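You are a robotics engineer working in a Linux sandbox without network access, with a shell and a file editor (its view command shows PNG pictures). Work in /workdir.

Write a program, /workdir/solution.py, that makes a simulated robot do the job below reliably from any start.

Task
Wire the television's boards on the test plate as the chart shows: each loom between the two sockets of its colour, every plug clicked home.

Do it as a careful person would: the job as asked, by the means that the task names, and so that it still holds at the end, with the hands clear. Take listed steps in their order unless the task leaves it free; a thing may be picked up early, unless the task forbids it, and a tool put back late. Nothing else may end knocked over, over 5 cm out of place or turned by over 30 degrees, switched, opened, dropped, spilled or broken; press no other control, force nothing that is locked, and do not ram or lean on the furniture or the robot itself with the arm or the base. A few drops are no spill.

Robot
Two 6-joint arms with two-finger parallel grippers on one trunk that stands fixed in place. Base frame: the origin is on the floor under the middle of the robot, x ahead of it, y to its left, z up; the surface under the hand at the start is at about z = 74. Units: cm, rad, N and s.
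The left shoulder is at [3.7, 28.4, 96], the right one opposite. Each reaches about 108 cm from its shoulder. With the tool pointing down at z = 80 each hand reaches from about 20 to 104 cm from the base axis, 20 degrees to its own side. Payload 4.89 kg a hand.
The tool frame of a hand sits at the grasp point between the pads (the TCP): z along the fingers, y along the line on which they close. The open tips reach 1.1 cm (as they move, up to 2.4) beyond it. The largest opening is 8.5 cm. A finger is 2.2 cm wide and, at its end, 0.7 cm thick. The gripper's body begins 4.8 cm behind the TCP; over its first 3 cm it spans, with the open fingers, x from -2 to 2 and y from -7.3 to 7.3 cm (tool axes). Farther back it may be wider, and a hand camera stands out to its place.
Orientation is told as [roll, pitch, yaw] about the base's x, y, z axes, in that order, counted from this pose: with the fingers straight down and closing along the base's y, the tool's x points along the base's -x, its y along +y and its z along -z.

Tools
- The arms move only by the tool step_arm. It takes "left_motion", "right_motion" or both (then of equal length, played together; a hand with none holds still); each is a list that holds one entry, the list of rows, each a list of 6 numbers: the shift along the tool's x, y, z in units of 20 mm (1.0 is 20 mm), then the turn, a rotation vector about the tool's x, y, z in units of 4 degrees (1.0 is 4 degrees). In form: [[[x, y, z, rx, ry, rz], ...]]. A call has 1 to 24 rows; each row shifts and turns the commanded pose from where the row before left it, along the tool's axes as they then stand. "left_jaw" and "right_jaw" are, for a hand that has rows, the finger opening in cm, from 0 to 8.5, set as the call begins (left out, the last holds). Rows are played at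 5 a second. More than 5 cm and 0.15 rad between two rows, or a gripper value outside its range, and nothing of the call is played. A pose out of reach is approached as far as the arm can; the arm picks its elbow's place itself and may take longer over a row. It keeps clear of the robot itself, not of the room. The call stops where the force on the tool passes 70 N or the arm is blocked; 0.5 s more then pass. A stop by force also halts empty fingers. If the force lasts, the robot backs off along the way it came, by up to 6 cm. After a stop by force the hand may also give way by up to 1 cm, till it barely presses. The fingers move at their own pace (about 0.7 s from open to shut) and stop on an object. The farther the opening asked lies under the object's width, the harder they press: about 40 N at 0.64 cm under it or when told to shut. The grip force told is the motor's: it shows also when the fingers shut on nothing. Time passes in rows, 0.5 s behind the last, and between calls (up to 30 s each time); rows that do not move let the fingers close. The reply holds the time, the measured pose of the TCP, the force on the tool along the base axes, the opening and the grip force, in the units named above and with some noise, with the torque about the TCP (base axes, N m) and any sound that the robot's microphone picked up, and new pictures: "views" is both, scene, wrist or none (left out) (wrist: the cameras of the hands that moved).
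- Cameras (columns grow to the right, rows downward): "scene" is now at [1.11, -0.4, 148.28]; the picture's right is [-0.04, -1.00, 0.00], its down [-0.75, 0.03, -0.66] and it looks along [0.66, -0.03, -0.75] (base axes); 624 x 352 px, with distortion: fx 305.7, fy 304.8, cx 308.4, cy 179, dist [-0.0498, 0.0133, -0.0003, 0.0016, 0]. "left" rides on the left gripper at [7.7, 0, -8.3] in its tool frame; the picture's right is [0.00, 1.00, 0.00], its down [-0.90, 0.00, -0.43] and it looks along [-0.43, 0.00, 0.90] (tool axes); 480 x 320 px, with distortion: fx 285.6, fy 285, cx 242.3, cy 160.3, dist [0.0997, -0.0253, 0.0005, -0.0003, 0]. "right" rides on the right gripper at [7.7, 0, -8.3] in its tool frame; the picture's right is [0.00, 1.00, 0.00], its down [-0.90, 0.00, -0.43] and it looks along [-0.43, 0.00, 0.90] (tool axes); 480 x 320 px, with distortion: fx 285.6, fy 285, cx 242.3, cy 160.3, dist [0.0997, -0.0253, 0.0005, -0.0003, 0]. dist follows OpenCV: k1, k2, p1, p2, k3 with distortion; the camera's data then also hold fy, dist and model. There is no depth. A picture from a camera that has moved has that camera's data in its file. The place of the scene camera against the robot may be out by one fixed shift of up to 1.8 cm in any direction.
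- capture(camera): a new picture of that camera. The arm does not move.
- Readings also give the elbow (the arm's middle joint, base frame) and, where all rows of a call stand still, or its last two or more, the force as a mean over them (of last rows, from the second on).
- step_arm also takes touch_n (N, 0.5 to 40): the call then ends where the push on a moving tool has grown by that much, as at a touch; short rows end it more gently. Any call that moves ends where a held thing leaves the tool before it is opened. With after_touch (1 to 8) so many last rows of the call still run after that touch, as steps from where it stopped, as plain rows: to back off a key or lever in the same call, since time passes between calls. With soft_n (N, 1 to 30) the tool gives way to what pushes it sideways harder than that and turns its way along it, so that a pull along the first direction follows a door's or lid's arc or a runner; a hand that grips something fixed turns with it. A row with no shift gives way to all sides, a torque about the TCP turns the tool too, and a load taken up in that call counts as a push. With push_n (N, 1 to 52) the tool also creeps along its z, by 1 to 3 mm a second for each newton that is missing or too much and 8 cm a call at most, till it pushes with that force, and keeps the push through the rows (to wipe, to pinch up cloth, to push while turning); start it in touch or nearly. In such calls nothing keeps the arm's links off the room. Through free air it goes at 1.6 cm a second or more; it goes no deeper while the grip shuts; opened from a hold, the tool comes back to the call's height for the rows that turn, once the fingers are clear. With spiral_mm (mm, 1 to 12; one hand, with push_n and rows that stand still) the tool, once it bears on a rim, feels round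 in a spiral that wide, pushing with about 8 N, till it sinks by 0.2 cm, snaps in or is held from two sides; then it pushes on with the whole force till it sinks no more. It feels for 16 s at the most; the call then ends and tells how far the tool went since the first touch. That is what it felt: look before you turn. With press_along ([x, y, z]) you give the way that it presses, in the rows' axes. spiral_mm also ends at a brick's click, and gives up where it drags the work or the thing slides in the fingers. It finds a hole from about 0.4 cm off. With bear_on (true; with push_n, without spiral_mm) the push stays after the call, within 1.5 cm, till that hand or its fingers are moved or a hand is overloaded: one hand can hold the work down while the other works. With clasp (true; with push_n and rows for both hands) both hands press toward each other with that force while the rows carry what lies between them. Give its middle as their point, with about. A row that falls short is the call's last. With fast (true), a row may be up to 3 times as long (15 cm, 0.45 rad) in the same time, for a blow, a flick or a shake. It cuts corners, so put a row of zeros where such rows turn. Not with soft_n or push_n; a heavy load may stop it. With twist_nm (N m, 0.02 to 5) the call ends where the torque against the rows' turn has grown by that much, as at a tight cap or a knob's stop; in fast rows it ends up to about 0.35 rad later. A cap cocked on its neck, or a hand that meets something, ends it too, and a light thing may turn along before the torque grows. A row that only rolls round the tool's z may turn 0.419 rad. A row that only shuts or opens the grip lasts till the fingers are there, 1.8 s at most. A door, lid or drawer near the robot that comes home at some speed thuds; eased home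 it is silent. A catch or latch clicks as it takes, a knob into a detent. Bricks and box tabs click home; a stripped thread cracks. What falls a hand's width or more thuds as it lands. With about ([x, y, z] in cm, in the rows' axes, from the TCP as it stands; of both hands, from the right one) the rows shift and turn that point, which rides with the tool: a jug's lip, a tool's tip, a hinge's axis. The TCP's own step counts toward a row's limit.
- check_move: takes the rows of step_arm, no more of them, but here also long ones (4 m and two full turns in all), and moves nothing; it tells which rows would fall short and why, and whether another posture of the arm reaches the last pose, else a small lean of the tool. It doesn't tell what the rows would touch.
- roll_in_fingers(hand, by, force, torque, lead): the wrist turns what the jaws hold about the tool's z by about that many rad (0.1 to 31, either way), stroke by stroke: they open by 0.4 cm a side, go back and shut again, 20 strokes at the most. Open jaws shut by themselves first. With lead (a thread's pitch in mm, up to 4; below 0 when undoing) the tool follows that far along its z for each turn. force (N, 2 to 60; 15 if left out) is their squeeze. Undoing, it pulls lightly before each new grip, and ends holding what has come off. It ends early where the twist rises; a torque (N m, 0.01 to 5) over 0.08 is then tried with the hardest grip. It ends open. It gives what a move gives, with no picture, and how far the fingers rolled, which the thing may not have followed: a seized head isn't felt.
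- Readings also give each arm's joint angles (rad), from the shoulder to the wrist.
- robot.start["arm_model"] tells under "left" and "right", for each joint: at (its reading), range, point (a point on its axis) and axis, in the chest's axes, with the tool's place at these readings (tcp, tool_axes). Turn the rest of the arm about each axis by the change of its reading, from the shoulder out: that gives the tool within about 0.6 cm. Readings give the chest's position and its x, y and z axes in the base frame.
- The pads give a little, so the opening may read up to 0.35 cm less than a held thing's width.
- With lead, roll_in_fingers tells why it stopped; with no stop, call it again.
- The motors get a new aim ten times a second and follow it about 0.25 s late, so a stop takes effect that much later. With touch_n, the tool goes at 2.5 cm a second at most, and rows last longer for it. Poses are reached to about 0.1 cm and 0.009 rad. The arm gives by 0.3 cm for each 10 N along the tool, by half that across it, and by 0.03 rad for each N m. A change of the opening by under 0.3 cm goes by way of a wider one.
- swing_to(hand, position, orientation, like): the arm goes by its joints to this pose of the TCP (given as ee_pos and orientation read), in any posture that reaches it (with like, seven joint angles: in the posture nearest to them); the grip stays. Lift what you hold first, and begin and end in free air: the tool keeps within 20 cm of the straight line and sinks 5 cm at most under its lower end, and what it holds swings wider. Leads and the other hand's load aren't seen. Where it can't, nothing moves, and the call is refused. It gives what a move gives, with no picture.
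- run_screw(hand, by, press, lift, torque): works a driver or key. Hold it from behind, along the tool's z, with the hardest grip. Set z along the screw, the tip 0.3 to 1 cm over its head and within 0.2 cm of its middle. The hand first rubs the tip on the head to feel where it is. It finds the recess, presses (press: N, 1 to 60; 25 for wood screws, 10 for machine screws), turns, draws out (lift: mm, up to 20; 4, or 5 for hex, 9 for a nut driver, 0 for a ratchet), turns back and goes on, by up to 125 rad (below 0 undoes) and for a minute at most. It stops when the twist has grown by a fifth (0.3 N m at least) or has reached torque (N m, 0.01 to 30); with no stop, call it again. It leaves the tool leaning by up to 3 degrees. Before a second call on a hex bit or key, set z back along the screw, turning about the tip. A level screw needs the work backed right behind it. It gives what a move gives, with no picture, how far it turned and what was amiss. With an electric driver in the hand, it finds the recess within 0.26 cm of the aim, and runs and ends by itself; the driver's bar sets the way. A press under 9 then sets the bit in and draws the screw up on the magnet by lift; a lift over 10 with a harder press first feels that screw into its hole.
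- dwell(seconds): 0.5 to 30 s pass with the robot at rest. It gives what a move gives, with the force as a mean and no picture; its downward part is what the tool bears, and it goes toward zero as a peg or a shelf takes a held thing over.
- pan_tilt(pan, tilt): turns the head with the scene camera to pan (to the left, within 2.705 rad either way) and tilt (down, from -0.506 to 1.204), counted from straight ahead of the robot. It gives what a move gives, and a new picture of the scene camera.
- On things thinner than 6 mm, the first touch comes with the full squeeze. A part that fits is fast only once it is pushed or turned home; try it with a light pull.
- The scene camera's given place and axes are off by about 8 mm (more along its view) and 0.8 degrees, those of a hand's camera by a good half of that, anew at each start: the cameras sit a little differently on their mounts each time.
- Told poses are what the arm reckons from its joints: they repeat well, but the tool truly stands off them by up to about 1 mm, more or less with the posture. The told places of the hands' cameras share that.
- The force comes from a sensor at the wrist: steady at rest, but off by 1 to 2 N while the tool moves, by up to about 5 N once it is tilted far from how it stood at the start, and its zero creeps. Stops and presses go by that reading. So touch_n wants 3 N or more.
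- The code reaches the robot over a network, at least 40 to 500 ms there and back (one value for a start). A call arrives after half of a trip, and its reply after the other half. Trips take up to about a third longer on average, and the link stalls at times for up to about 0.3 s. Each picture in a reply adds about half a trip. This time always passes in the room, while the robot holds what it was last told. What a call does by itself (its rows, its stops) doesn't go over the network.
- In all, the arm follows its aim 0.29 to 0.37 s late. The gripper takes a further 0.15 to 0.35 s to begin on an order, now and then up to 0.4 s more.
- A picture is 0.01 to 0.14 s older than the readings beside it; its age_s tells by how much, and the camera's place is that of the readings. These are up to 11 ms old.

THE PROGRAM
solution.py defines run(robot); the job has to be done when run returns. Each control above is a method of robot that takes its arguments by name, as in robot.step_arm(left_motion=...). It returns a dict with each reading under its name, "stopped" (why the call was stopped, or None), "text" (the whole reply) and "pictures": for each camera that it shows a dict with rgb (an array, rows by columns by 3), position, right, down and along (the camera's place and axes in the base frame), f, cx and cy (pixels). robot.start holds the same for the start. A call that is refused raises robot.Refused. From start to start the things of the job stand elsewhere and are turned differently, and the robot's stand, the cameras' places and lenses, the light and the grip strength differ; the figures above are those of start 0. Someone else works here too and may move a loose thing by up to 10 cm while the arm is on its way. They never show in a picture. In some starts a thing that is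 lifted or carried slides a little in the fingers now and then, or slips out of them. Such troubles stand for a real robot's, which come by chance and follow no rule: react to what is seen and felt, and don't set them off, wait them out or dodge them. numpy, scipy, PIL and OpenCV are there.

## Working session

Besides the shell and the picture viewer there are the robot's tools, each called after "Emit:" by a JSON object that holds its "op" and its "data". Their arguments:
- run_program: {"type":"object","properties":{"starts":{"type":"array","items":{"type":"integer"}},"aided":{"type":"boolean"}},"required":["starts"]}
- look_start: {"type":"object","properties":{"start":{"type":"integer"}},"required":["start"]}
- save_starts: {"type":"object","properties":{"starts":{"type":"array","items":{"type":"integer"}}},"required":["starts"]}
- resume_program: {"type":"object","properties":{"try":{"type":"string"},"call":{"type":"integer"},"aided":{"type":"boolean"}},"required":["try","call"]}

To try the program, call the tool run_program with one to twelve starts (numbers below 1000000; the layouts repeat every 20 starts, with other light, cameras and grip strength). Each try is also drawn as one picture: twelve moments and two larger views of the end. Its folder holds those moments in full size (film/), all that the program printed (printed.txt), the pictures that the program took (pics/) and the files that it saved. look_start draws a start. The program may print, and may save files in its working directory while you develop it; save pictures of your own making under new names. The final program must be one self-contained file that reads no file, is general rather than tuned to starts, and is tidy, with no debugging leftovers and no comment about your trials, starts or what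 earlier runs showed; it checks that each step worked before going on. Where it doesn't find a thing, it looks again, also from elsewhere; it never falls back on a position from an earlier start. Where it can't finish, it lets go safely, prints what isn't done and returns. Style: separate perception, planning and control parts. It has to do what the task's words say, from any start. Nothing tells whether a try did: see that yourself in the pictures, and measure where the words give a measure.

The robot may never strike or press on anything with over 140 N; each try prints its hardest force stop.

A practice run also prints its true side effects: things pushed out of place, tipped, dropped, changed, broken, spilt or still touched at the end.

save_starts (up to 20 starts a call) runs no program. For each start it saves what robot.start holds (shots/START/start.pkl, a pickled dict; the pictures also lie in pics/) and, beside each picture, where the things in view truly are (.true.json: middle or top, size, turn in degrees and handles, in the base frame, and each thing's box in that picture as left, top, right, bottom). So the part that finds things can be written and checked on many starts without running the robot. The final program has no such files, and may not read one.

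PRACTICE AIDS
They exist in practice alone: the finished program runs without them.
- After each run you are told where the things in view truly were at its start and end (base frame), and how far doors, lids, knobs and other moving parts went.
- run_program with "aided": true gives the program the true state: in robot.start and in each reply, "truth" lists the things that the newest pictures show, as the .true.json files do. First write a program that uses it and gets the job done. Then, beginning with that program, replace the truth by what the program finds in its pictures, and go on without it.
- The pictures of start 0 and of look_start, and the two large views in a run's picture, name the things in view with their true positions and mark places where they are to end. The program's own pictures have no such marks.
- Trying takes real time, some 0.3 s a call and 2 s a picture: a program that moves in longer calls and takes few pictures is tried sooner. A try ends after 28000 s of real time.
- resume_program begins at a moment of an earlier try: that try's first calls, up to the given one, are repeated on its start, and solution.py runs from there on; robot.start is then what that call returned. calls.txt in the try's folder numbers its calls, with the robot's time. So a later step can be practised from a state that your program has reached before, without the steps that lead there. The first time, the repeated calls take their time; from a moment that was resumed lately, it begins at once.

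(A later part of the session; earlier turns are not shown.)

View /workdir/tmp/m0.png

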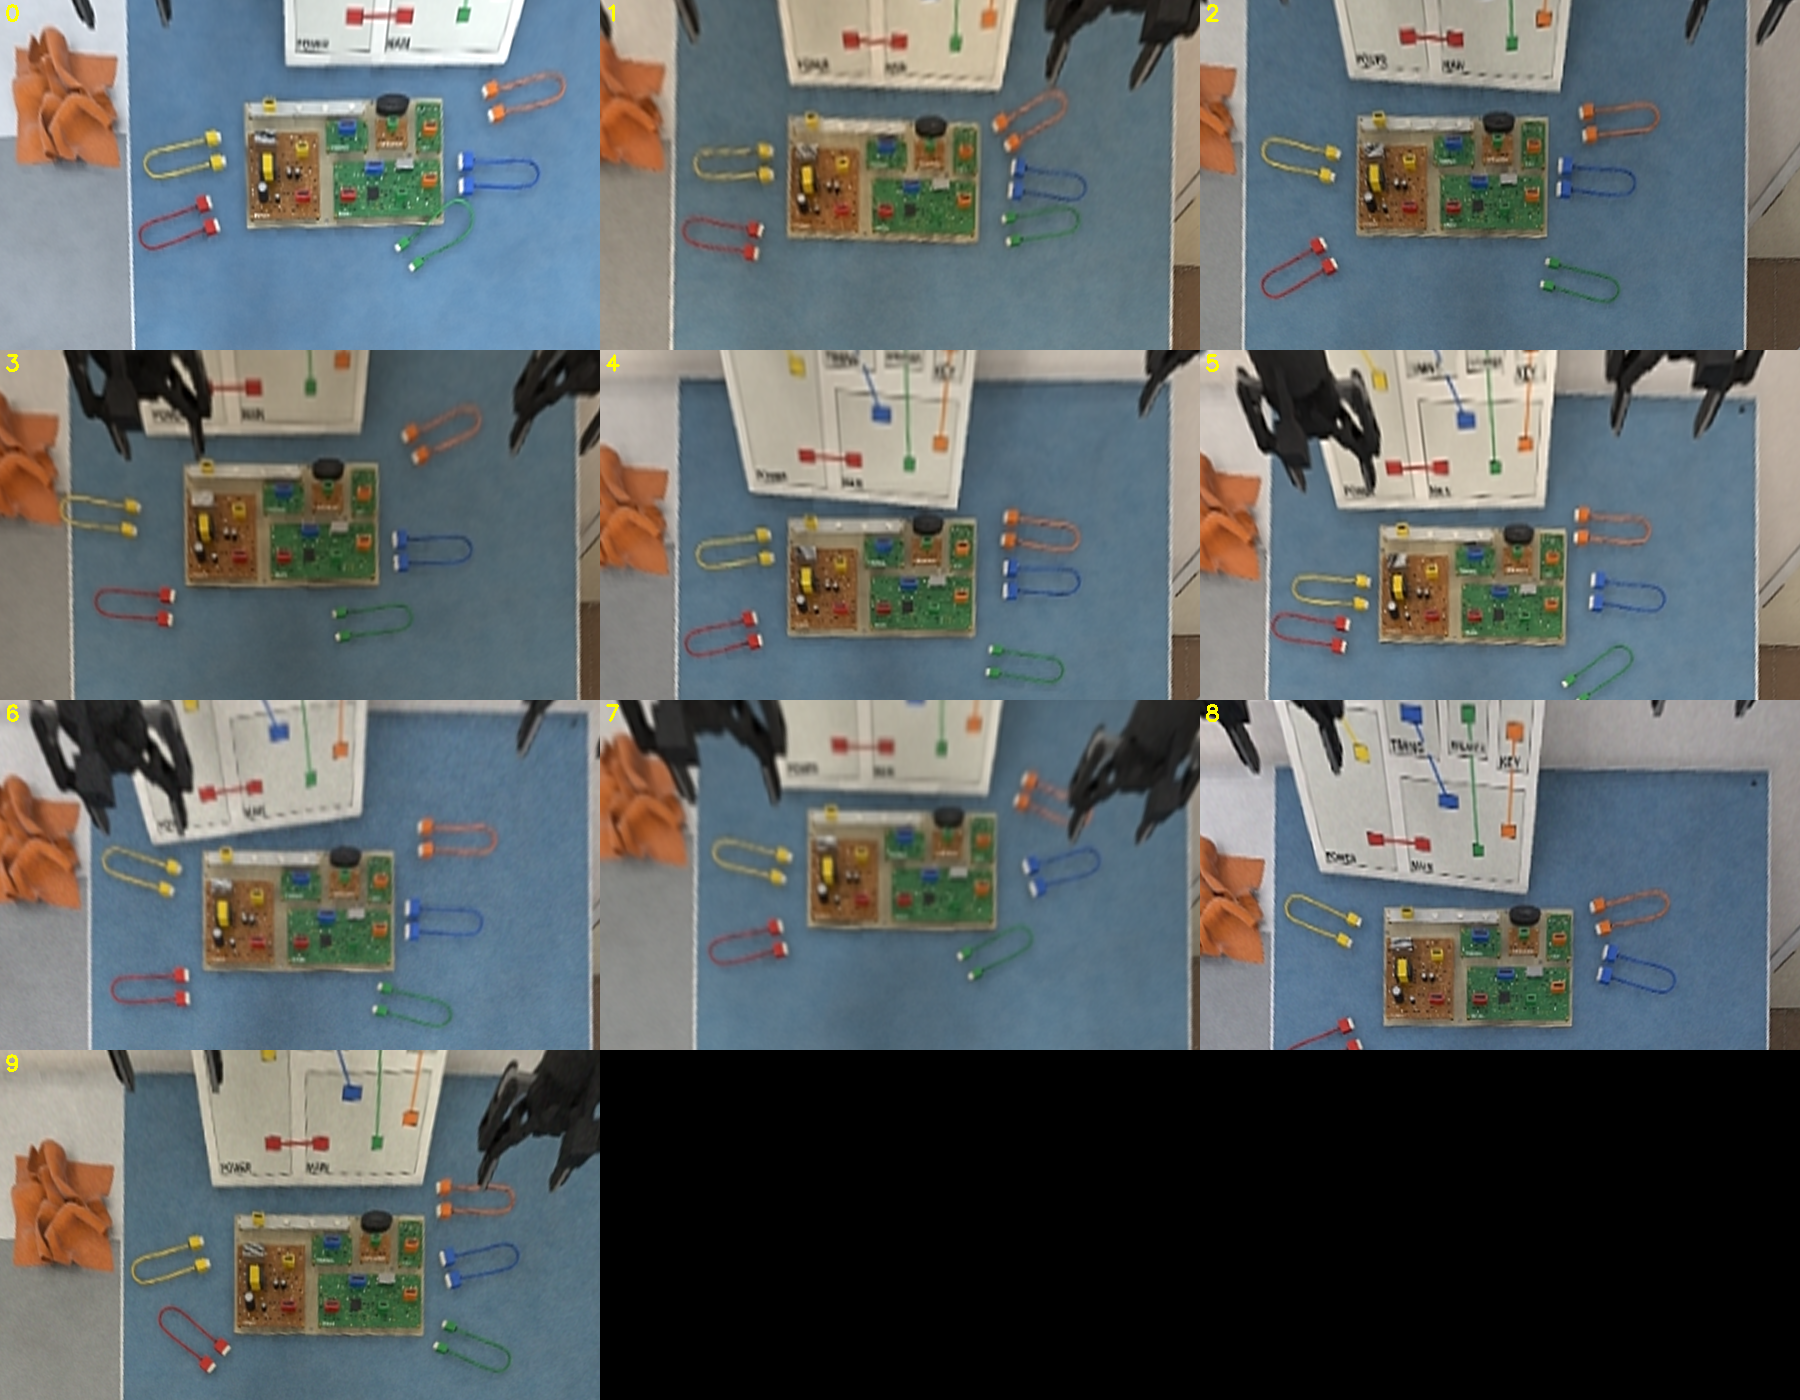

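View /workdir/tmp/m1.png

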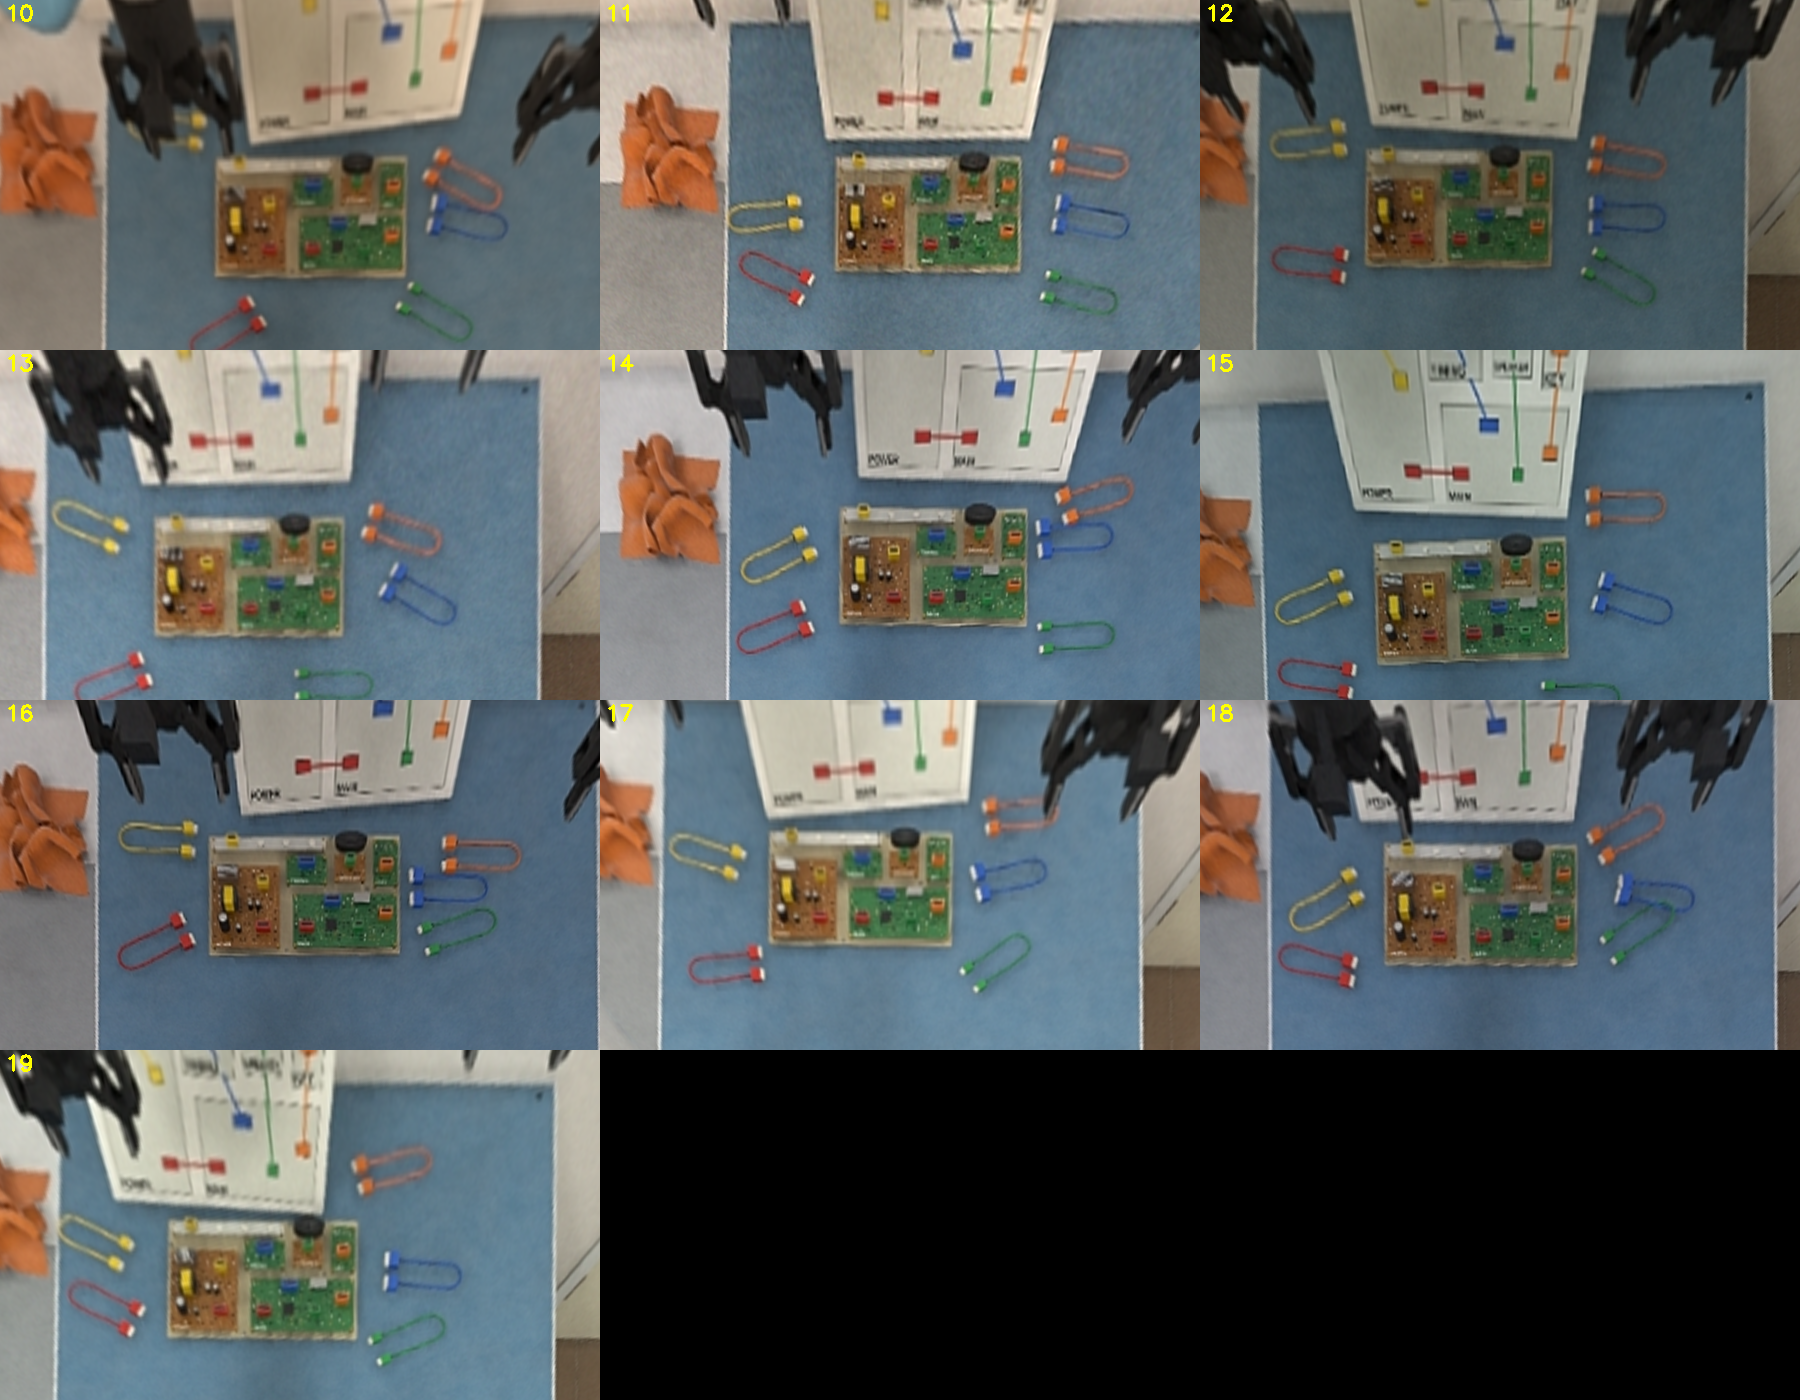

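```bash
cd /workdir; cat > lib0.py <<'E'
import numpy as np, pickle, math
from scipy.spatial.transform import Rotation as Rot
R0=np.diag([-1.,1,-1])
def ori2R(o): return Rot.from_euler('xyz',o).as_matrix()@R0
def R2ori(R): return Rot.from_matrix(R@R0.T).as_euler('xyz')
def rpy(r,p,y): return ori2R(np.radians([r,p,y]))
class Bot:
    def __init__(s,robot):
        s.r=robot; s.last=dict(robot.start); s.n=0
    def pose(s,h): return np.array(s.last[h+'_ee_pos']),ori2R(s.last[h+'_orientation'])
    def rows(s,p,R,p1,R1,step=3.0,ang=0.12):
        rv=Rot.from_matrix(R.T@R1).as_rotvec()
        n=max(1,math.ceil(np.linalg.norm(p1-p)/step),math.ceil(np.linalg.norm(rv)/ang))
        out=[];Rk=R
        for k in range(n):
            out.append(list(Rk.T@(p1-p)/n/2)+list(np.degrees(rv/n)/4))
            Rk=Rk@Rot.from_rotvec(rv/n).as_matrix()
        return [[float(v) for v in r] for r in out]
    def go(s,h,p1,R1=None,jaw=None,step=3.0,ang=0.12,**kw):
        p,R=s.pose(h)
        if R1 is None: R1=R
        rows=s.rows(p,R,np.array(p1,float),R1,step,ang)
        for i in range(0,len(rows),24):
            a={h+'_motion':[rows[i:i+24]]}
            if jaw is not None: a[h+'_jaw']=jaw
            s.last.update(s.r.step_arm(**a,**kw))
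            if s.last['stopped']: print('stopped',s.last['stopped']); break
        p,R=s.pose(h)
        print('go',h,np.round(p1,2),'->',p,'err ang',np.round(np.degrees(Rot.from_matrix(R.T@R1).as_rotvec()),2),'F',s.last[h+'_wrist_force'],'w',s.last[h+'_grip_width'],'q',s.last[h+'_joint angles'],'t',s.last['time'])
        return s.last
    def snap(s,c,name):
        r=s.r.capture(camera=c)
        pickle.dump(r,open(f'{name}.pkl','wb'))
        return r['pictures'][c]
E
cat > body.py <<'E'
def run(robot):
    b=Bot(robot)
    # left: look straight down with the camera at the plate
    def look(h,tgt,dist,R,name):
        al=R@np.array([-0.43,0,0.90]); al/=np.linalg.norm(al)
        cam=np.array(tgt)-al*dist
        b.go(h,cam-R@np.array([7.7,0,-8.3]),R)
        b.snap(h,name)
    Rv=rpy(0,25.5,0)
    print(Rv@np.array([-0.43,0,0.90]))
    look('left',[76,-8,75],35,Rv,'a0')
    print(b.last['text'])
    look('left',[72,2,75],20,Rv,'a1')
    look('left',[70,-1,75],18,rpy(0,0,0),'a2')
    look('left',[80,2,75],20,Rv,'a3')
    look('left',[64,15.5,74.5],17,Rv,'a4')
    look('left',[64,15.5,74.5],17,rpy(0,0,90),'a5')
    b.go('left',[60,30,100],rpy(0,0,0))
    look('right',[72,-18,75],20,Rv,'b1')
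    look('right',[80,-18,75],20,Rv,'b2')
    look('right',[71,-34,74.5],17,Rv,'b3')
    look('right',[71,-34,74.5],16,rpy(0,0,-90),'b4')
E
cat lib0.py body.py > solution.py
```

```text
(no output)
```

Emit:
{"op": "run_program", "data": {"starts": [0], "aided": true}}

```text
start 0: the program ran to its end; ended at 30 s after 21 calls; force stops 0; side effects: none; picture: runs/003_start0/film.png
truly, at the start (base frame, cm): red loom middle [61.7, 23.3, 74.3]; red plug middle [61.9, 14.7, 74.5], turned -59.0 degrees; red plug middle [66.3, 16.0, 74.5], turned -121.0 degrees; yellow loom middle [75.0, 21.7, 74.3]; yellow plug middle [74.2, 13.1, 74.5], turned 69.0 degrees; yellow plug middle [78.7, 13.9, 74.5], turned 116.0 degrees; blue loom middle [70.9, -42.6, 74.3]; blue plug middle [68.6, -34.3, 74.5], turned 84.0 degrees; blue plug middle [73.2, -34.3, 74.5], turned 102.0 degrees; green loom middle [60.2, -30.0, 75.0]; green plug middle [53.9, -24.5, 74.5], turned 149.0 degrees; green plug middle [57.7, -21.9, 74.5], turned 164.0 degrees; orange loom middle [86.3, -47.6, 74.3]; orange plug middle [82.0, -40.2, 74.5], turned 26.0 degrees; orange plug middle [86.4, -39.0, 74.5], turned -101.0 degrees; screen cloth middle [85.9, 42.8, 75.3], its own corners [[74.1, 32.4, 74.1], [95.2, 32.4, 74.1], [96.9, 52.1, 74.4], [75.1, 52.6, 74.2]], 43% lying open
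truly, at the end (base frame, cm): red loom middle [61.7, 23.3, 74.3]; red plug middle [61.9, 14.7, 74.5], turned -59.0 degrees; red plug middle [66.3, 16.0, 74.5], turned -121.0 degrees; yellow loom middle [75.0, 21.7, 74.3]; yellow plug middle [74.2, 13.1, 74.5], turned 69.0 degrees; yellow plug middle [78.7, 13.9, 74.5], turned 116.0 degrees; blue loom middle [70.9, -42.6, 74.3]; blue plug middle [68.6, -34.3, 74.5], turned 84.0 degrees; blue plug middle [73.2, -34.3, 74.5], turned 102.0 degrees; green loom middle [60.2, -30.0, 75.0]; green plug middle [53.9, -24.5, 74.5], turned 149.0 degrees; green plug middle [57.7, -21.9, 74.5], turned 164.0 degrees; orange loom middle [86.3, -47.6, 74.3]; orange plug middle [82.0, -40.2, 74.5], turned 26.0 degrees; orange plug middle [86.4, -39.0, 74.5], turned -101.0 degrees; wiring chart middle [101.7, -21.3, 87.3], turned -91.0 degrees
[-0.002, 0.3, 0.0]
left_wrist_force: [0.5, -1.4, -1.1]
left_torque: [0.21, 0.1, -0.06]
left_grip_width: 8.53
left_gripper_force: 0.1
left_joint angles: [0.346, 1.168, 0.0, 0.061, 0.946, 1.47, 0.33]
left_elbow: [42.61, 28.11, 112.6]
left hand out of reach, approached as far as the arm can: row 7 (row 7: joint 3 at its end (1 is at the shoulder); short by 0.6 cm and 0.017 rad)
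right_ee_pos: [58.21, -47.79, 103.11]
right_orientation: [0.002, 0.0, -0.002]
right_wrist_force: [-0.1, -0.1, 0.2]
right_torque: [0.01, -0.02, 0.0]
right_grip_width: 8.53
right_gripper_force: 0.1
right_joint angles: [-0.368, 0.075, 0.0, 1.782, 1.857, 1.569, -0.368]
right_elbow: [9.2, -42.5, 138.4]
left joints allow a turn about the tool's z of: [3.316, -2.618]
chest position: [0.0, 0.01, 96.0]
chest axes: [[1.0, 0.0, 0.0], [0.0, 1.0, 0.0], [0.0, 0.0, 1.0]]
head pan, tilt: [-0.04, 0.846]
go left [75.36  2.   84.19] -> [75.24  2.02 84.2 ] err ang [ 0.16  0.   -0.1 ] F [1.1, -1.5, -1.9] w 8.53 q [0.314, 1.216, 0.0, 0.368, 1.159, 1.44, 0.284] t 4.8
go left [69.94 -1.   82.94] -> [70.03 -1.02 82.99] err ang [-0.   -0.4   0.11] F [0.7, -0.1, -0.4] w 8.53 q [0.415, 0.822, 0.0, 1.218, 2.033, 1.567, 0.417] t 6.5
go left [83.36  2.   84.19] -> [79.77  1.21 83.83] err ang [-0.11  7.11 -0.01] F [0.9, -0.7, -1.3] w 8.53 q [0.318, 1.389, 0.0, 0.024, 1.107, 1.471, 0.3] t 8.4
go left [67.37 15.5  80.69] -> [67.27 15.48 80.81] err ang [ 0.   -0.11  0.  ] F [1.2, -1.8, -1.7] w 8.53 q [0.178, 0.829, 0.0, 1.213, 1.602, 1.494, 0.161] t 10.8
go left [64.   15.87 81.54] -> [64.02 15.87 81.49] err ang [-0.   -0.23  0.01] F [0.4, -0.5, -0.1] w 8.53 q [0.209, 0.569, 0.0, 1.73, 2.3, 1.567, 1.78] t 14.6
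go left [ 60  30 100] -> [ 60.    29.94 100.03] err ang [0.29 0.23 0.  ] F [0.1, -0.5, -1.2] w 8.53 q [-0.023, 0.164, 0.0, 1.766, 1.932, 1.576, -0.023] t 18.4
go right [ 75.36 -18.    84.19] -> [ 75.25 -17.95  84.15] err ang [-0.4  0.  -0. ] F [-1.0, 1.3, -1.0] w 8.53 q [0.133, 0.972, 0.0, 0.848, 1.379, 1.52, 0.12] t 21.9
go right [ 83.36 -18.    84.19] -> [ 82.93 -18.07  84.17] err ang [0.27 0.17 0.16] F [-1.3, 1.5, -1.1] w 8.53 q [0.119, 1.377, 0.0, 0.037, 0.976, 1.517, 0.103] t 23.7
go right [ 74.37 -34.    80.69] -> [ 74.34 -34.01  80.75] err ang [0.   0.12 0.  ] F [-1.0, 0.7, -1.7] w 8.53 q [-0.068, 0.892, 0.0, 1.094, 1.543, 1.6, -0.063] t 26.1
go right [ 71.   -34.8   80.64] -> [ 70.99 -34.74  80.61] err ang [-0.06 -0.   -0.18] F [0.1, 0.3, 0.2] w 8.53 q [-0.094, 0.616, 0.0, 1.676, 2.29, 1.571, 1.48] t 29.8
```

```bash
cd /workdir; ls runs/003_start0 runs/003_start0/pics; cat runs/003_start0/calls.txt | cut -c1-200 | head; head -c 1500 runs/003_start0/printed.txt; cat > tmp/mont.py <<'E'
import sys,cv2,numpy as np
# usage: out scale cols files...
out,sc,cols=sys.argv[1],float(sys.argv[2]),int(sys.argv[3])
ims=[cv2.imread(f) for f in sys.argv[4:]]
h,w=ims[0].shape[:2]
ims=[cv2.resize(i,(int(w*sc),int(h*sc)),interpolation=cv2.INTER_CUBIC if sc>=1 else cv2.INTER_AREA) for i in ims]
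for i,f in zip(ims,sys.argv[4:]): cv2.putText(i,f.split('/')[-1],(4,14),0,0.5,(0,255,255),1)
while len(ims)%cols: ims.append(ims[0]*0)
cv2.imwrite(out,np.vstack([np.hstack(ims[i:i+cols]) for i in range(0,len(ims),cols)]))
E
python3 tmp/mont.py tmp/a.png 2 2 $(ls runs/003_start0/pics/*left.png | sed -n 2,5p);  python3 tmp/mont.py tmp/b.png 2 2 $(ls runs/003_start0/pics/*right.png | tail -4)
```

```text
runs/003_start0:
a0.pkl
a1.pkl
a2.pkl
a3.pkl
a4.pkl
a5.pkl
b1.pkl
b2.pkl
b3.pkl
b4.pkl
calls.txt
film
film.png
pics
printed.txt
solution.py

runs/003_start0/pics:
000_left.json
000_left.png
000_right.json
000_right.png
000_scene.json
000_scene.png
002_left.json
002_left.png
004_left.json
004_left.png
007_left.json
007_left.png
009_left.json
009_left.png
011_left.json
011_left.png
014_left.json
014_left.png
018_right.json
018_right.png
020_right.json
020_right.png
022_right.json
022_right.png
025_right.json
025_right.png
1 2.6 s step_arm
2 2.8 s capture
3 4.8 s step_arm
4 4.9 s capture
5 6.5 s step_arm
6 6.6 s capture
7 8.4 s step_arm
8 8.6 s capture
9 10.8 s step_arm
10 11.0 s capture
[ 6.51685143e-04  0.00000000e+00 -9.97446528e-01]
go left [79.35 -8.   99.19] -> [74.91  0.42 99.86] err ang [-0.11  8.31 -0.01] F [0.5, -1.4, -1.1] w 8.53 q [0.346, 1.168, 0.0, 0.061, 0.946, 1.47, 0.33] t 2.6
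time: 2.6
left_ee_pos: [74.91, 0.42, 99.86]
left_orientation: [-0.002, 0.3, 0.0]
left_wrist_force: [0.5, -1.4, -1.1]
left_torque: [0.21, 0.1, -0.06]
left_grip_width: 8.53
left_gripper_force: 0.1
left_joint angles: [0.346, 1.168, 0.0, 0.061, 0.946, 1.47, 0.33]
left_elbow: [42.61, 28.11, 112.6]
left hand out of reach, approached as far as the arm can: row 7 (row 7: joint 3 at its end (1 is at the shoulder); short by 0.6 cm and 0.017 rad)
right_ee_pos: [58.21, -47.79, 103.11]
right_orientation: [0.002, 0.0, -0.002]
right_wrist_force: [-0.1, -0.1, 0.2]
right_torque: [0.01, -0.02, 0.0]
right_grip_width: 8.53
right_gripper_force: 0.1
right_joint angles: [-0.368, 0.075, 0.0, 1.782, 1.857, 1.569, -0.368]
right_elbow: [9.2, -42.5, 138.4]
left joints allow a turn about the tool's z of: [3.316, -2.618]
chest position: [0.0, 0.01, 96.0]
chest axes: [[1.0, 0.0, 0.0], [0.0, 1.0, 0.0], [0.0, 0.0, 1.0]]
head pan, tilt: [-0.04, 0.846]
go left [75.36  2.   84.19] -> [75.24  2.02 84.2 ] err ang [ 0.16  0.   -0.1 ] F [1.1, -1.5, -1.9] w 8.53 q [0.314, 1.216, 0.0, 0.368, 1.159, 1.44, 0.284] t 4.8
go left [69.94 -1.   82.94] -> [70.03 -1.02 82.99] err ang [-0.   -0.4   0.11] F [0.7, -0.1, -0.4] w 8.53 q [0.415, 0.822, 0.0, 1.218, 2.033, 1.567, 0.417] t 6.5
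go left [83.36  2.   84.19] -> [79.
```

View /workdir/tmp/a.png

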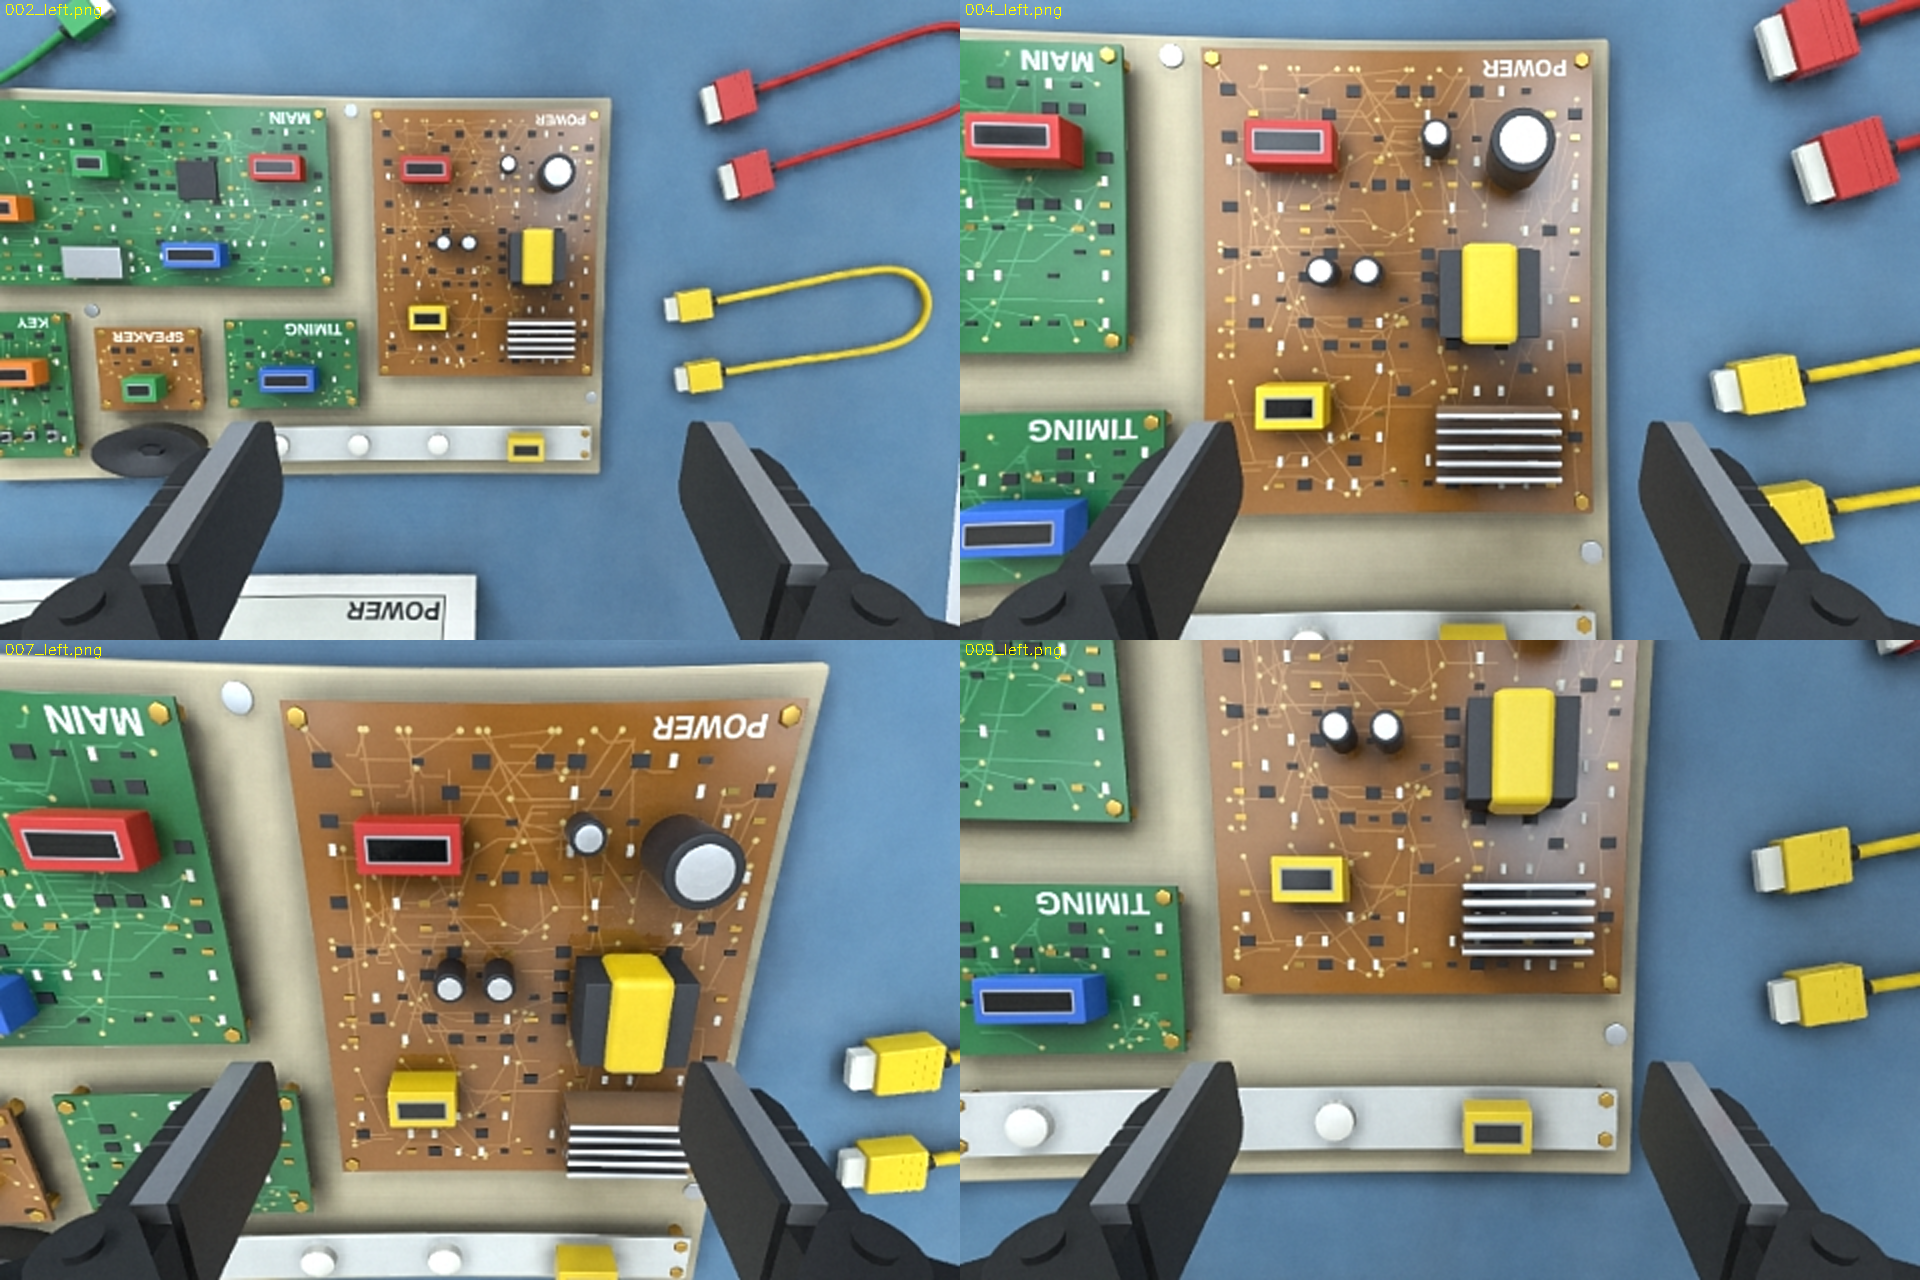

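View /workdir/tmp/b.png

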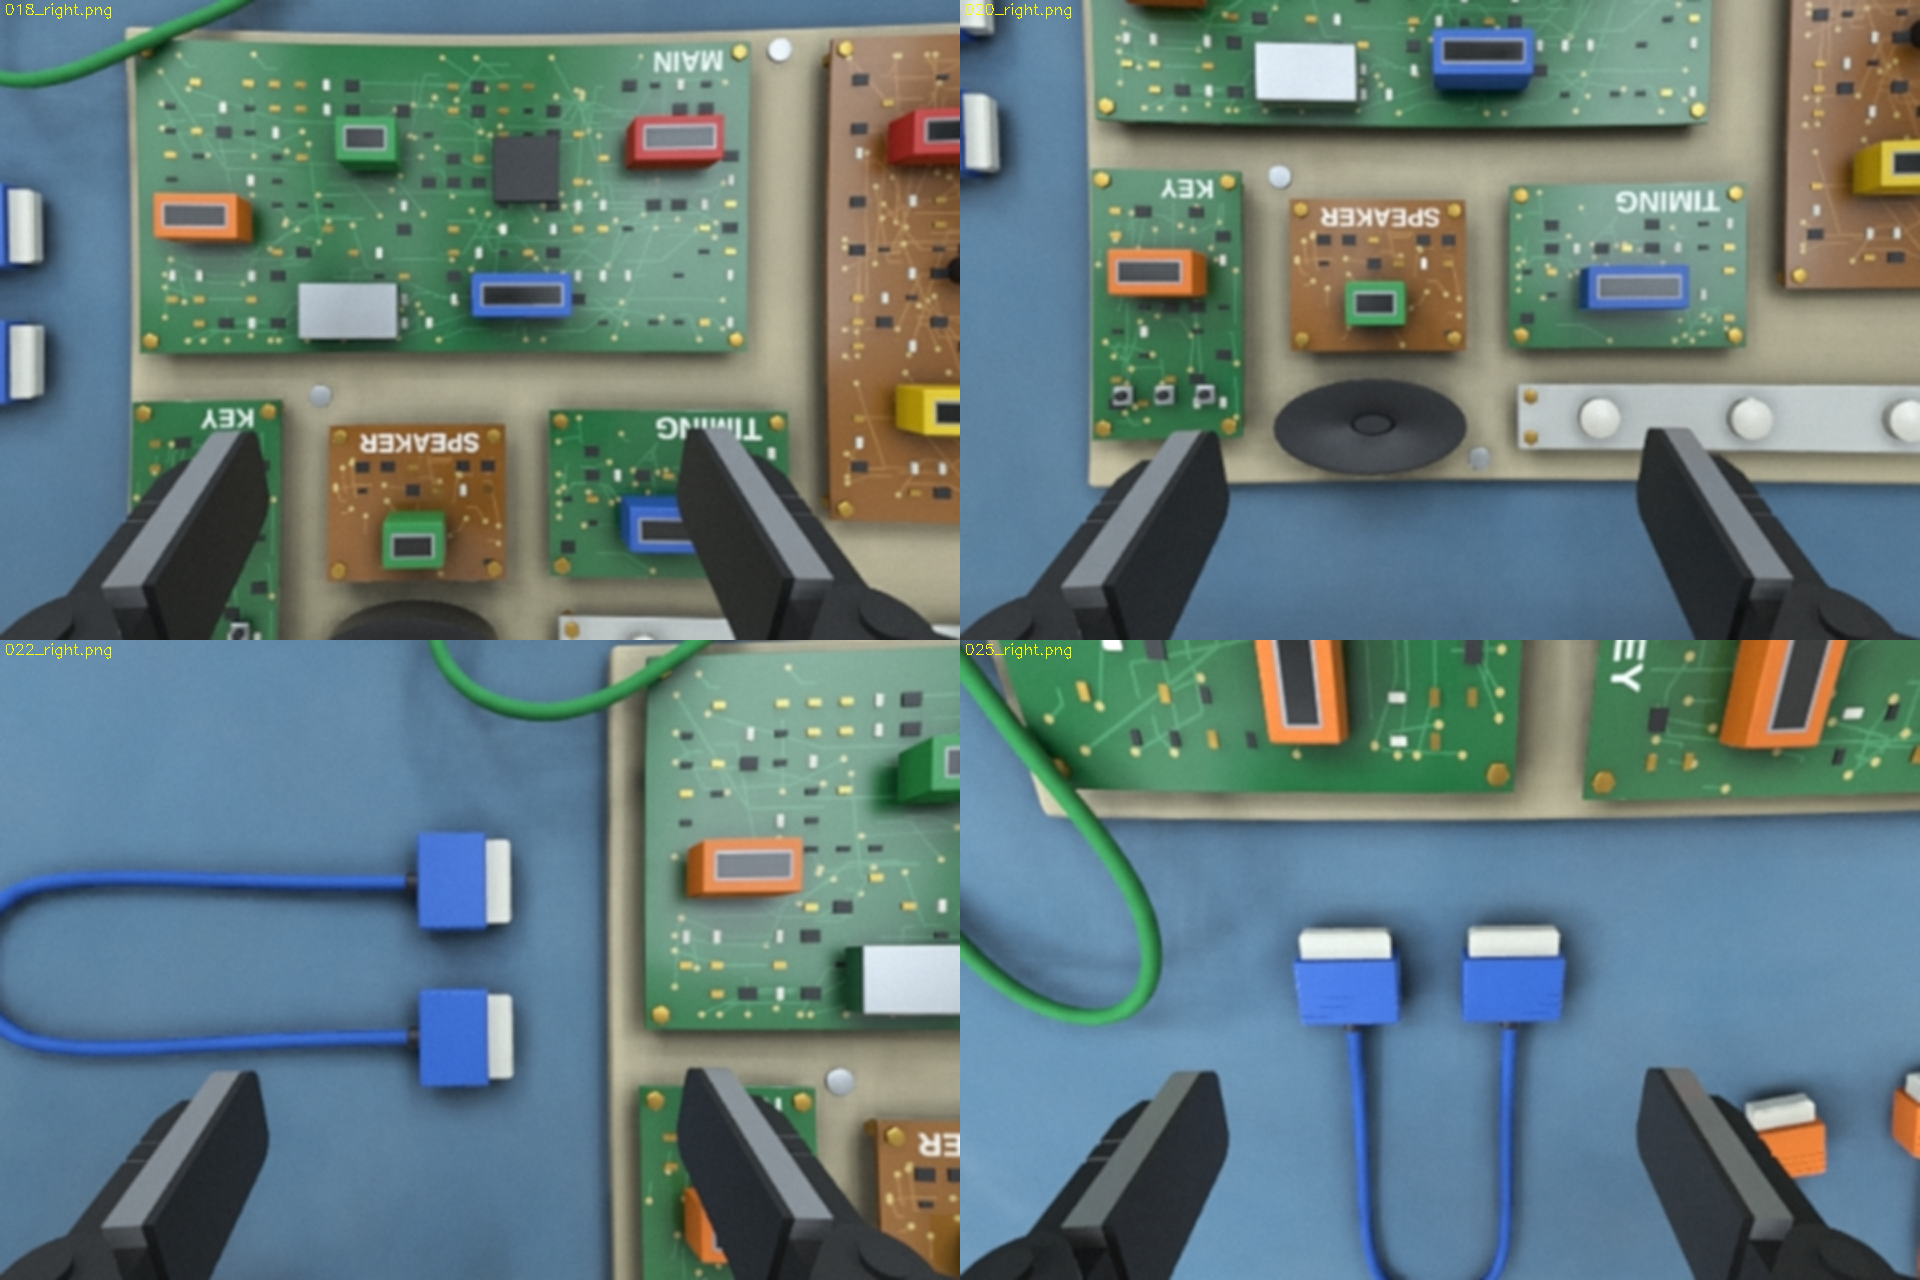

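```bash
cd /workdir; cat > tmp/tri.py <<'E'
import pickle,numpy as np,cv2
def cam(n): 
    r=pickle.load(open(f'runs/003_start0/{n}.pkl','rb')); return list(r['pictures'].values())[0]
def ray(p,u,v):
    K=np.array([[p['f'],0,p['cx']],[0,p['fy'],p['cy']],[0,0,1]])
    x,y=cv2.undistortPoints(np.array([[[u,v]]],float),K,p['dist'])[0,0]
    d=x*p['right']+y*p['down']+p['along']; return p['position'],d/np.linalg.norm(d)
def tri(obs):
    A=0;b=0
    for n,u,v in obs:
        o,d=ray(cam(n),(u%960)/2-.25,(v%640)/2-.25); M=np.eye(3)-np.outer(d,d); A=A+M;b=b+M@o
    return np.linalg.solve(A,b).round(2)
print('redP',tri([('a0',424,168),('a1',1288,134),('a2',407,850)]))
print('redM',tri([('a0',274,166),('a1',1010,133),('a2',70,845)]))
print('yelP',tri([('a0',427,318),('a1',1288,408),('a2',422,1110),('a3',1307,880)]))
print('yelB',tri([('a0',526,450),('a3',1497,1133)]))
print('bluT',tri([('a0',286,380),('a1',1007,534),('a3',1027,1001)]),tri([('b2',1640,287),('a0',286,380)]))
print('bluM',tri([('b1',523,295),('b2',1484,50)]))
print('greS',tri([('b1',412,546),('b2',1374,303)]))
print('greM',tri([('b1',364,137),('a0',88,162)]))
print('oraM',tri([('b1',194,215),('b3',754,864)]))
print('cap',tri([('a0',559,171),('a1',1523,138),('a2',706,872)]))
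print('trafo',tri([('a0',539,256),('a1',1490,292),('a2',640,1026),('a3',1524,745)]))
print('screw',tri([('a0',594,115),('a1',1581,60),('a2',790,715)]))
print('heatsink',tri([('a0',575,358),('a1',1561,480),('a3',1593,952)]))
print('platecorner',tri([('a0',611,98),('a1',1608,40),('a2',829,663)]))
print('platecorner',tri([('a0',600,472),('a3',1630,1171)]))
print('platecorner',tri([('b1',127,30),('b3',612,647)]))
E
python3 tmp/tri.py; python3 tmp/mont.py tmp/a.png 2 2 runs/003_start0/pics/011_left.png runs/003_start0/pics/014_left.png; ls -la --time-style=full-iso runs/003_start0 | head -8
```

```text
redP [66.15 -2.98 76.69]
redM [ 66.17 -11.4   76.47]
yelP [74.81 -3.03 76.38]
yelB [83.36  2.99 75.41]
bluT [ 78.57 -11.51  76.25] [ 78.53 -11.57  76.17]
bluM [ 70.97 -16.74  76.49]
greS [ 79.   -20.26  76.5 ]
greM [ 65.92 -21.88  75.78]
oraM [ 68.48 -27.09  76.62]
cap [66.48  4.41 77.57]
trafo [71.1   3.44 77.23]
screw [63.15  6.66 75.21]
heatsink [77.04  5.72 76.8 ]
platecorner [62.01  7.82 74.17]
platecorner [85.31  7.93 74.09]
platecorner [ 61.82 -30.27  74.45]
total 5568
drwxr-xr-x 4 agent agent    4096 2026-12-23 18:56:06.294021847 +0000 .
drwxr-xr-x 4 agent agent    4096 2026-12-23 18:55:21.082020195 +0000 ..
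-rw-r--r-- 1 agent agent  463881 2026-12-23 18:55:24.985723455 +0000 a0.pkl
-rw-r--r-- 1 agent agent  463881 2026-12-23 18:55:27.643752436 +0000 a1.pkl
-rw-r--r-- 1 agent agent  463881 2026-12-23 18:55:30.598394150 +0000 a2.pkl
-rw-r--r-- 1 agent agent  463881 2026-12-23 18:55:33.593605592 +0000 a3.pkl
-rw-r--r-- 1 agent agent  464113 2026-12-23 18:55:37.153488169 +0000 a4.pkl
```

View /workdir/runs/003_start0/film.png

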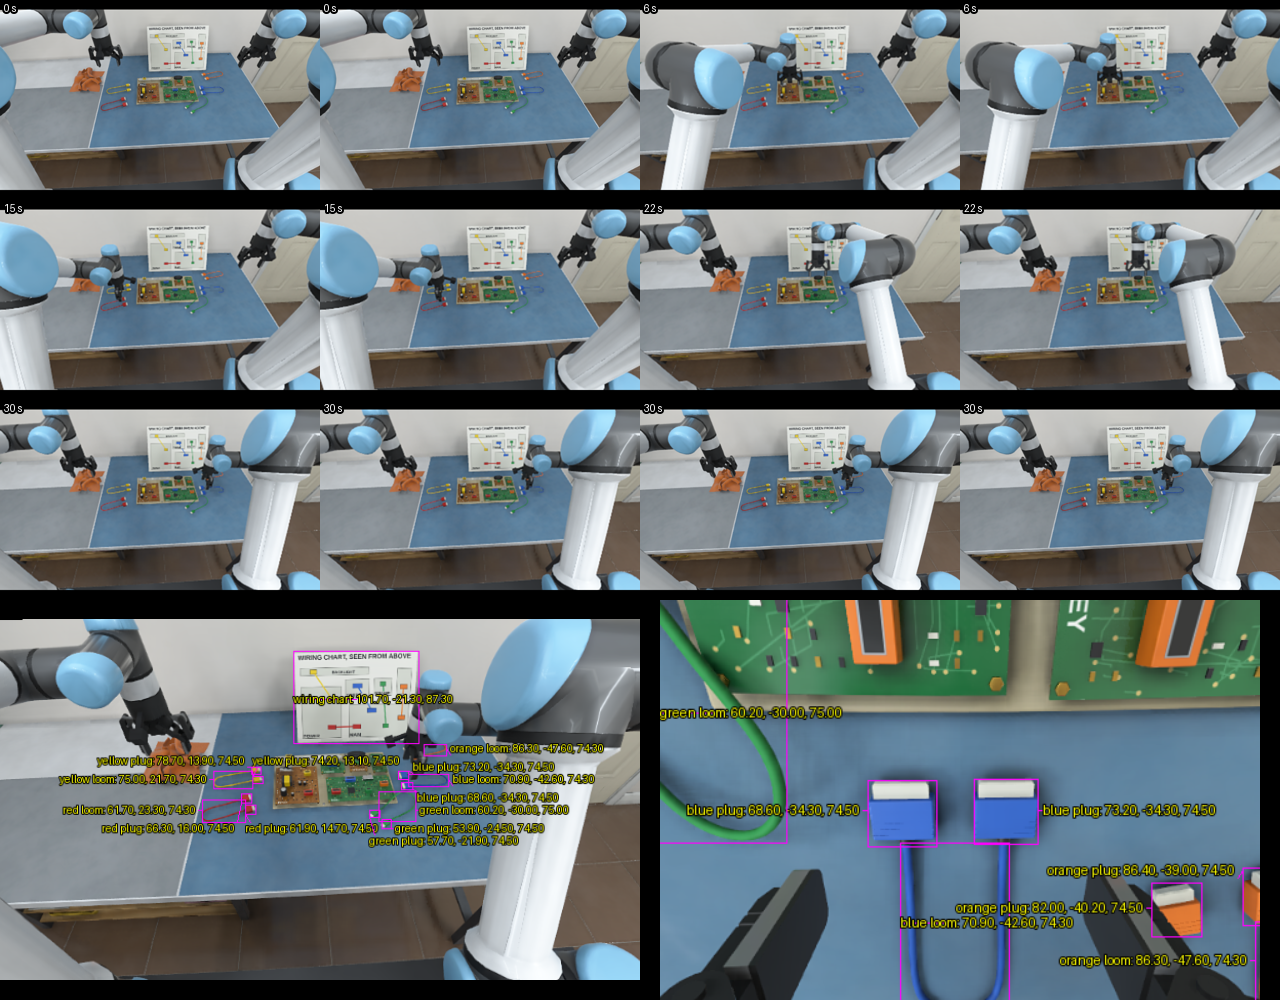

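```bash
cd /workdir; cat > body.py <<'E'
def toolR(a,n,th):
    th=np.radians(th); a=np.array(a,float); n=np.array(n,float)
    z=np.sin(th)*a-np.cos(th)*n; x=np.cos(th)*a+np.sin(th)*n
    return np.column_stack([x,np.cross(z,x),z])
def run(robot):
    b=Bot(robot); h='left'
    a=np.array([1.,0,0])
    for th,w in [(0,8.5),(0,4),(0,2.4),(0,0.5),(30,2.4),(45,2.4),(55,2.4),(62,2.4)]:
        R=toolR([0,-1,0],[0,0,1],th) if th else rpy(0,0,0)
        if th==30: b.go(h,[52,10,90],R)
        b.go(h,[52,10,78],R,jaw=w)
        b.go(h,[52,10,78],R)
        b.go(h,[52,10,74.5],R,step=0.15,touch_n=4)
        b.last.update(robot.dwell(seconds=0.5))
        print('TOUCH',th,w,b.last['left_ee_pos'],b.last['left_wrist_force'],b.last['left_grip_width'],np.degrees(R2ori(R)),np.degrees(b.last['left_orientation']))
        b.go(h,[52,10,79],R)
    b.snap('scene','s')
    b.snap('left','l')
E
cat lib0.py body.py > solution.py
```

```text
(no output)
```

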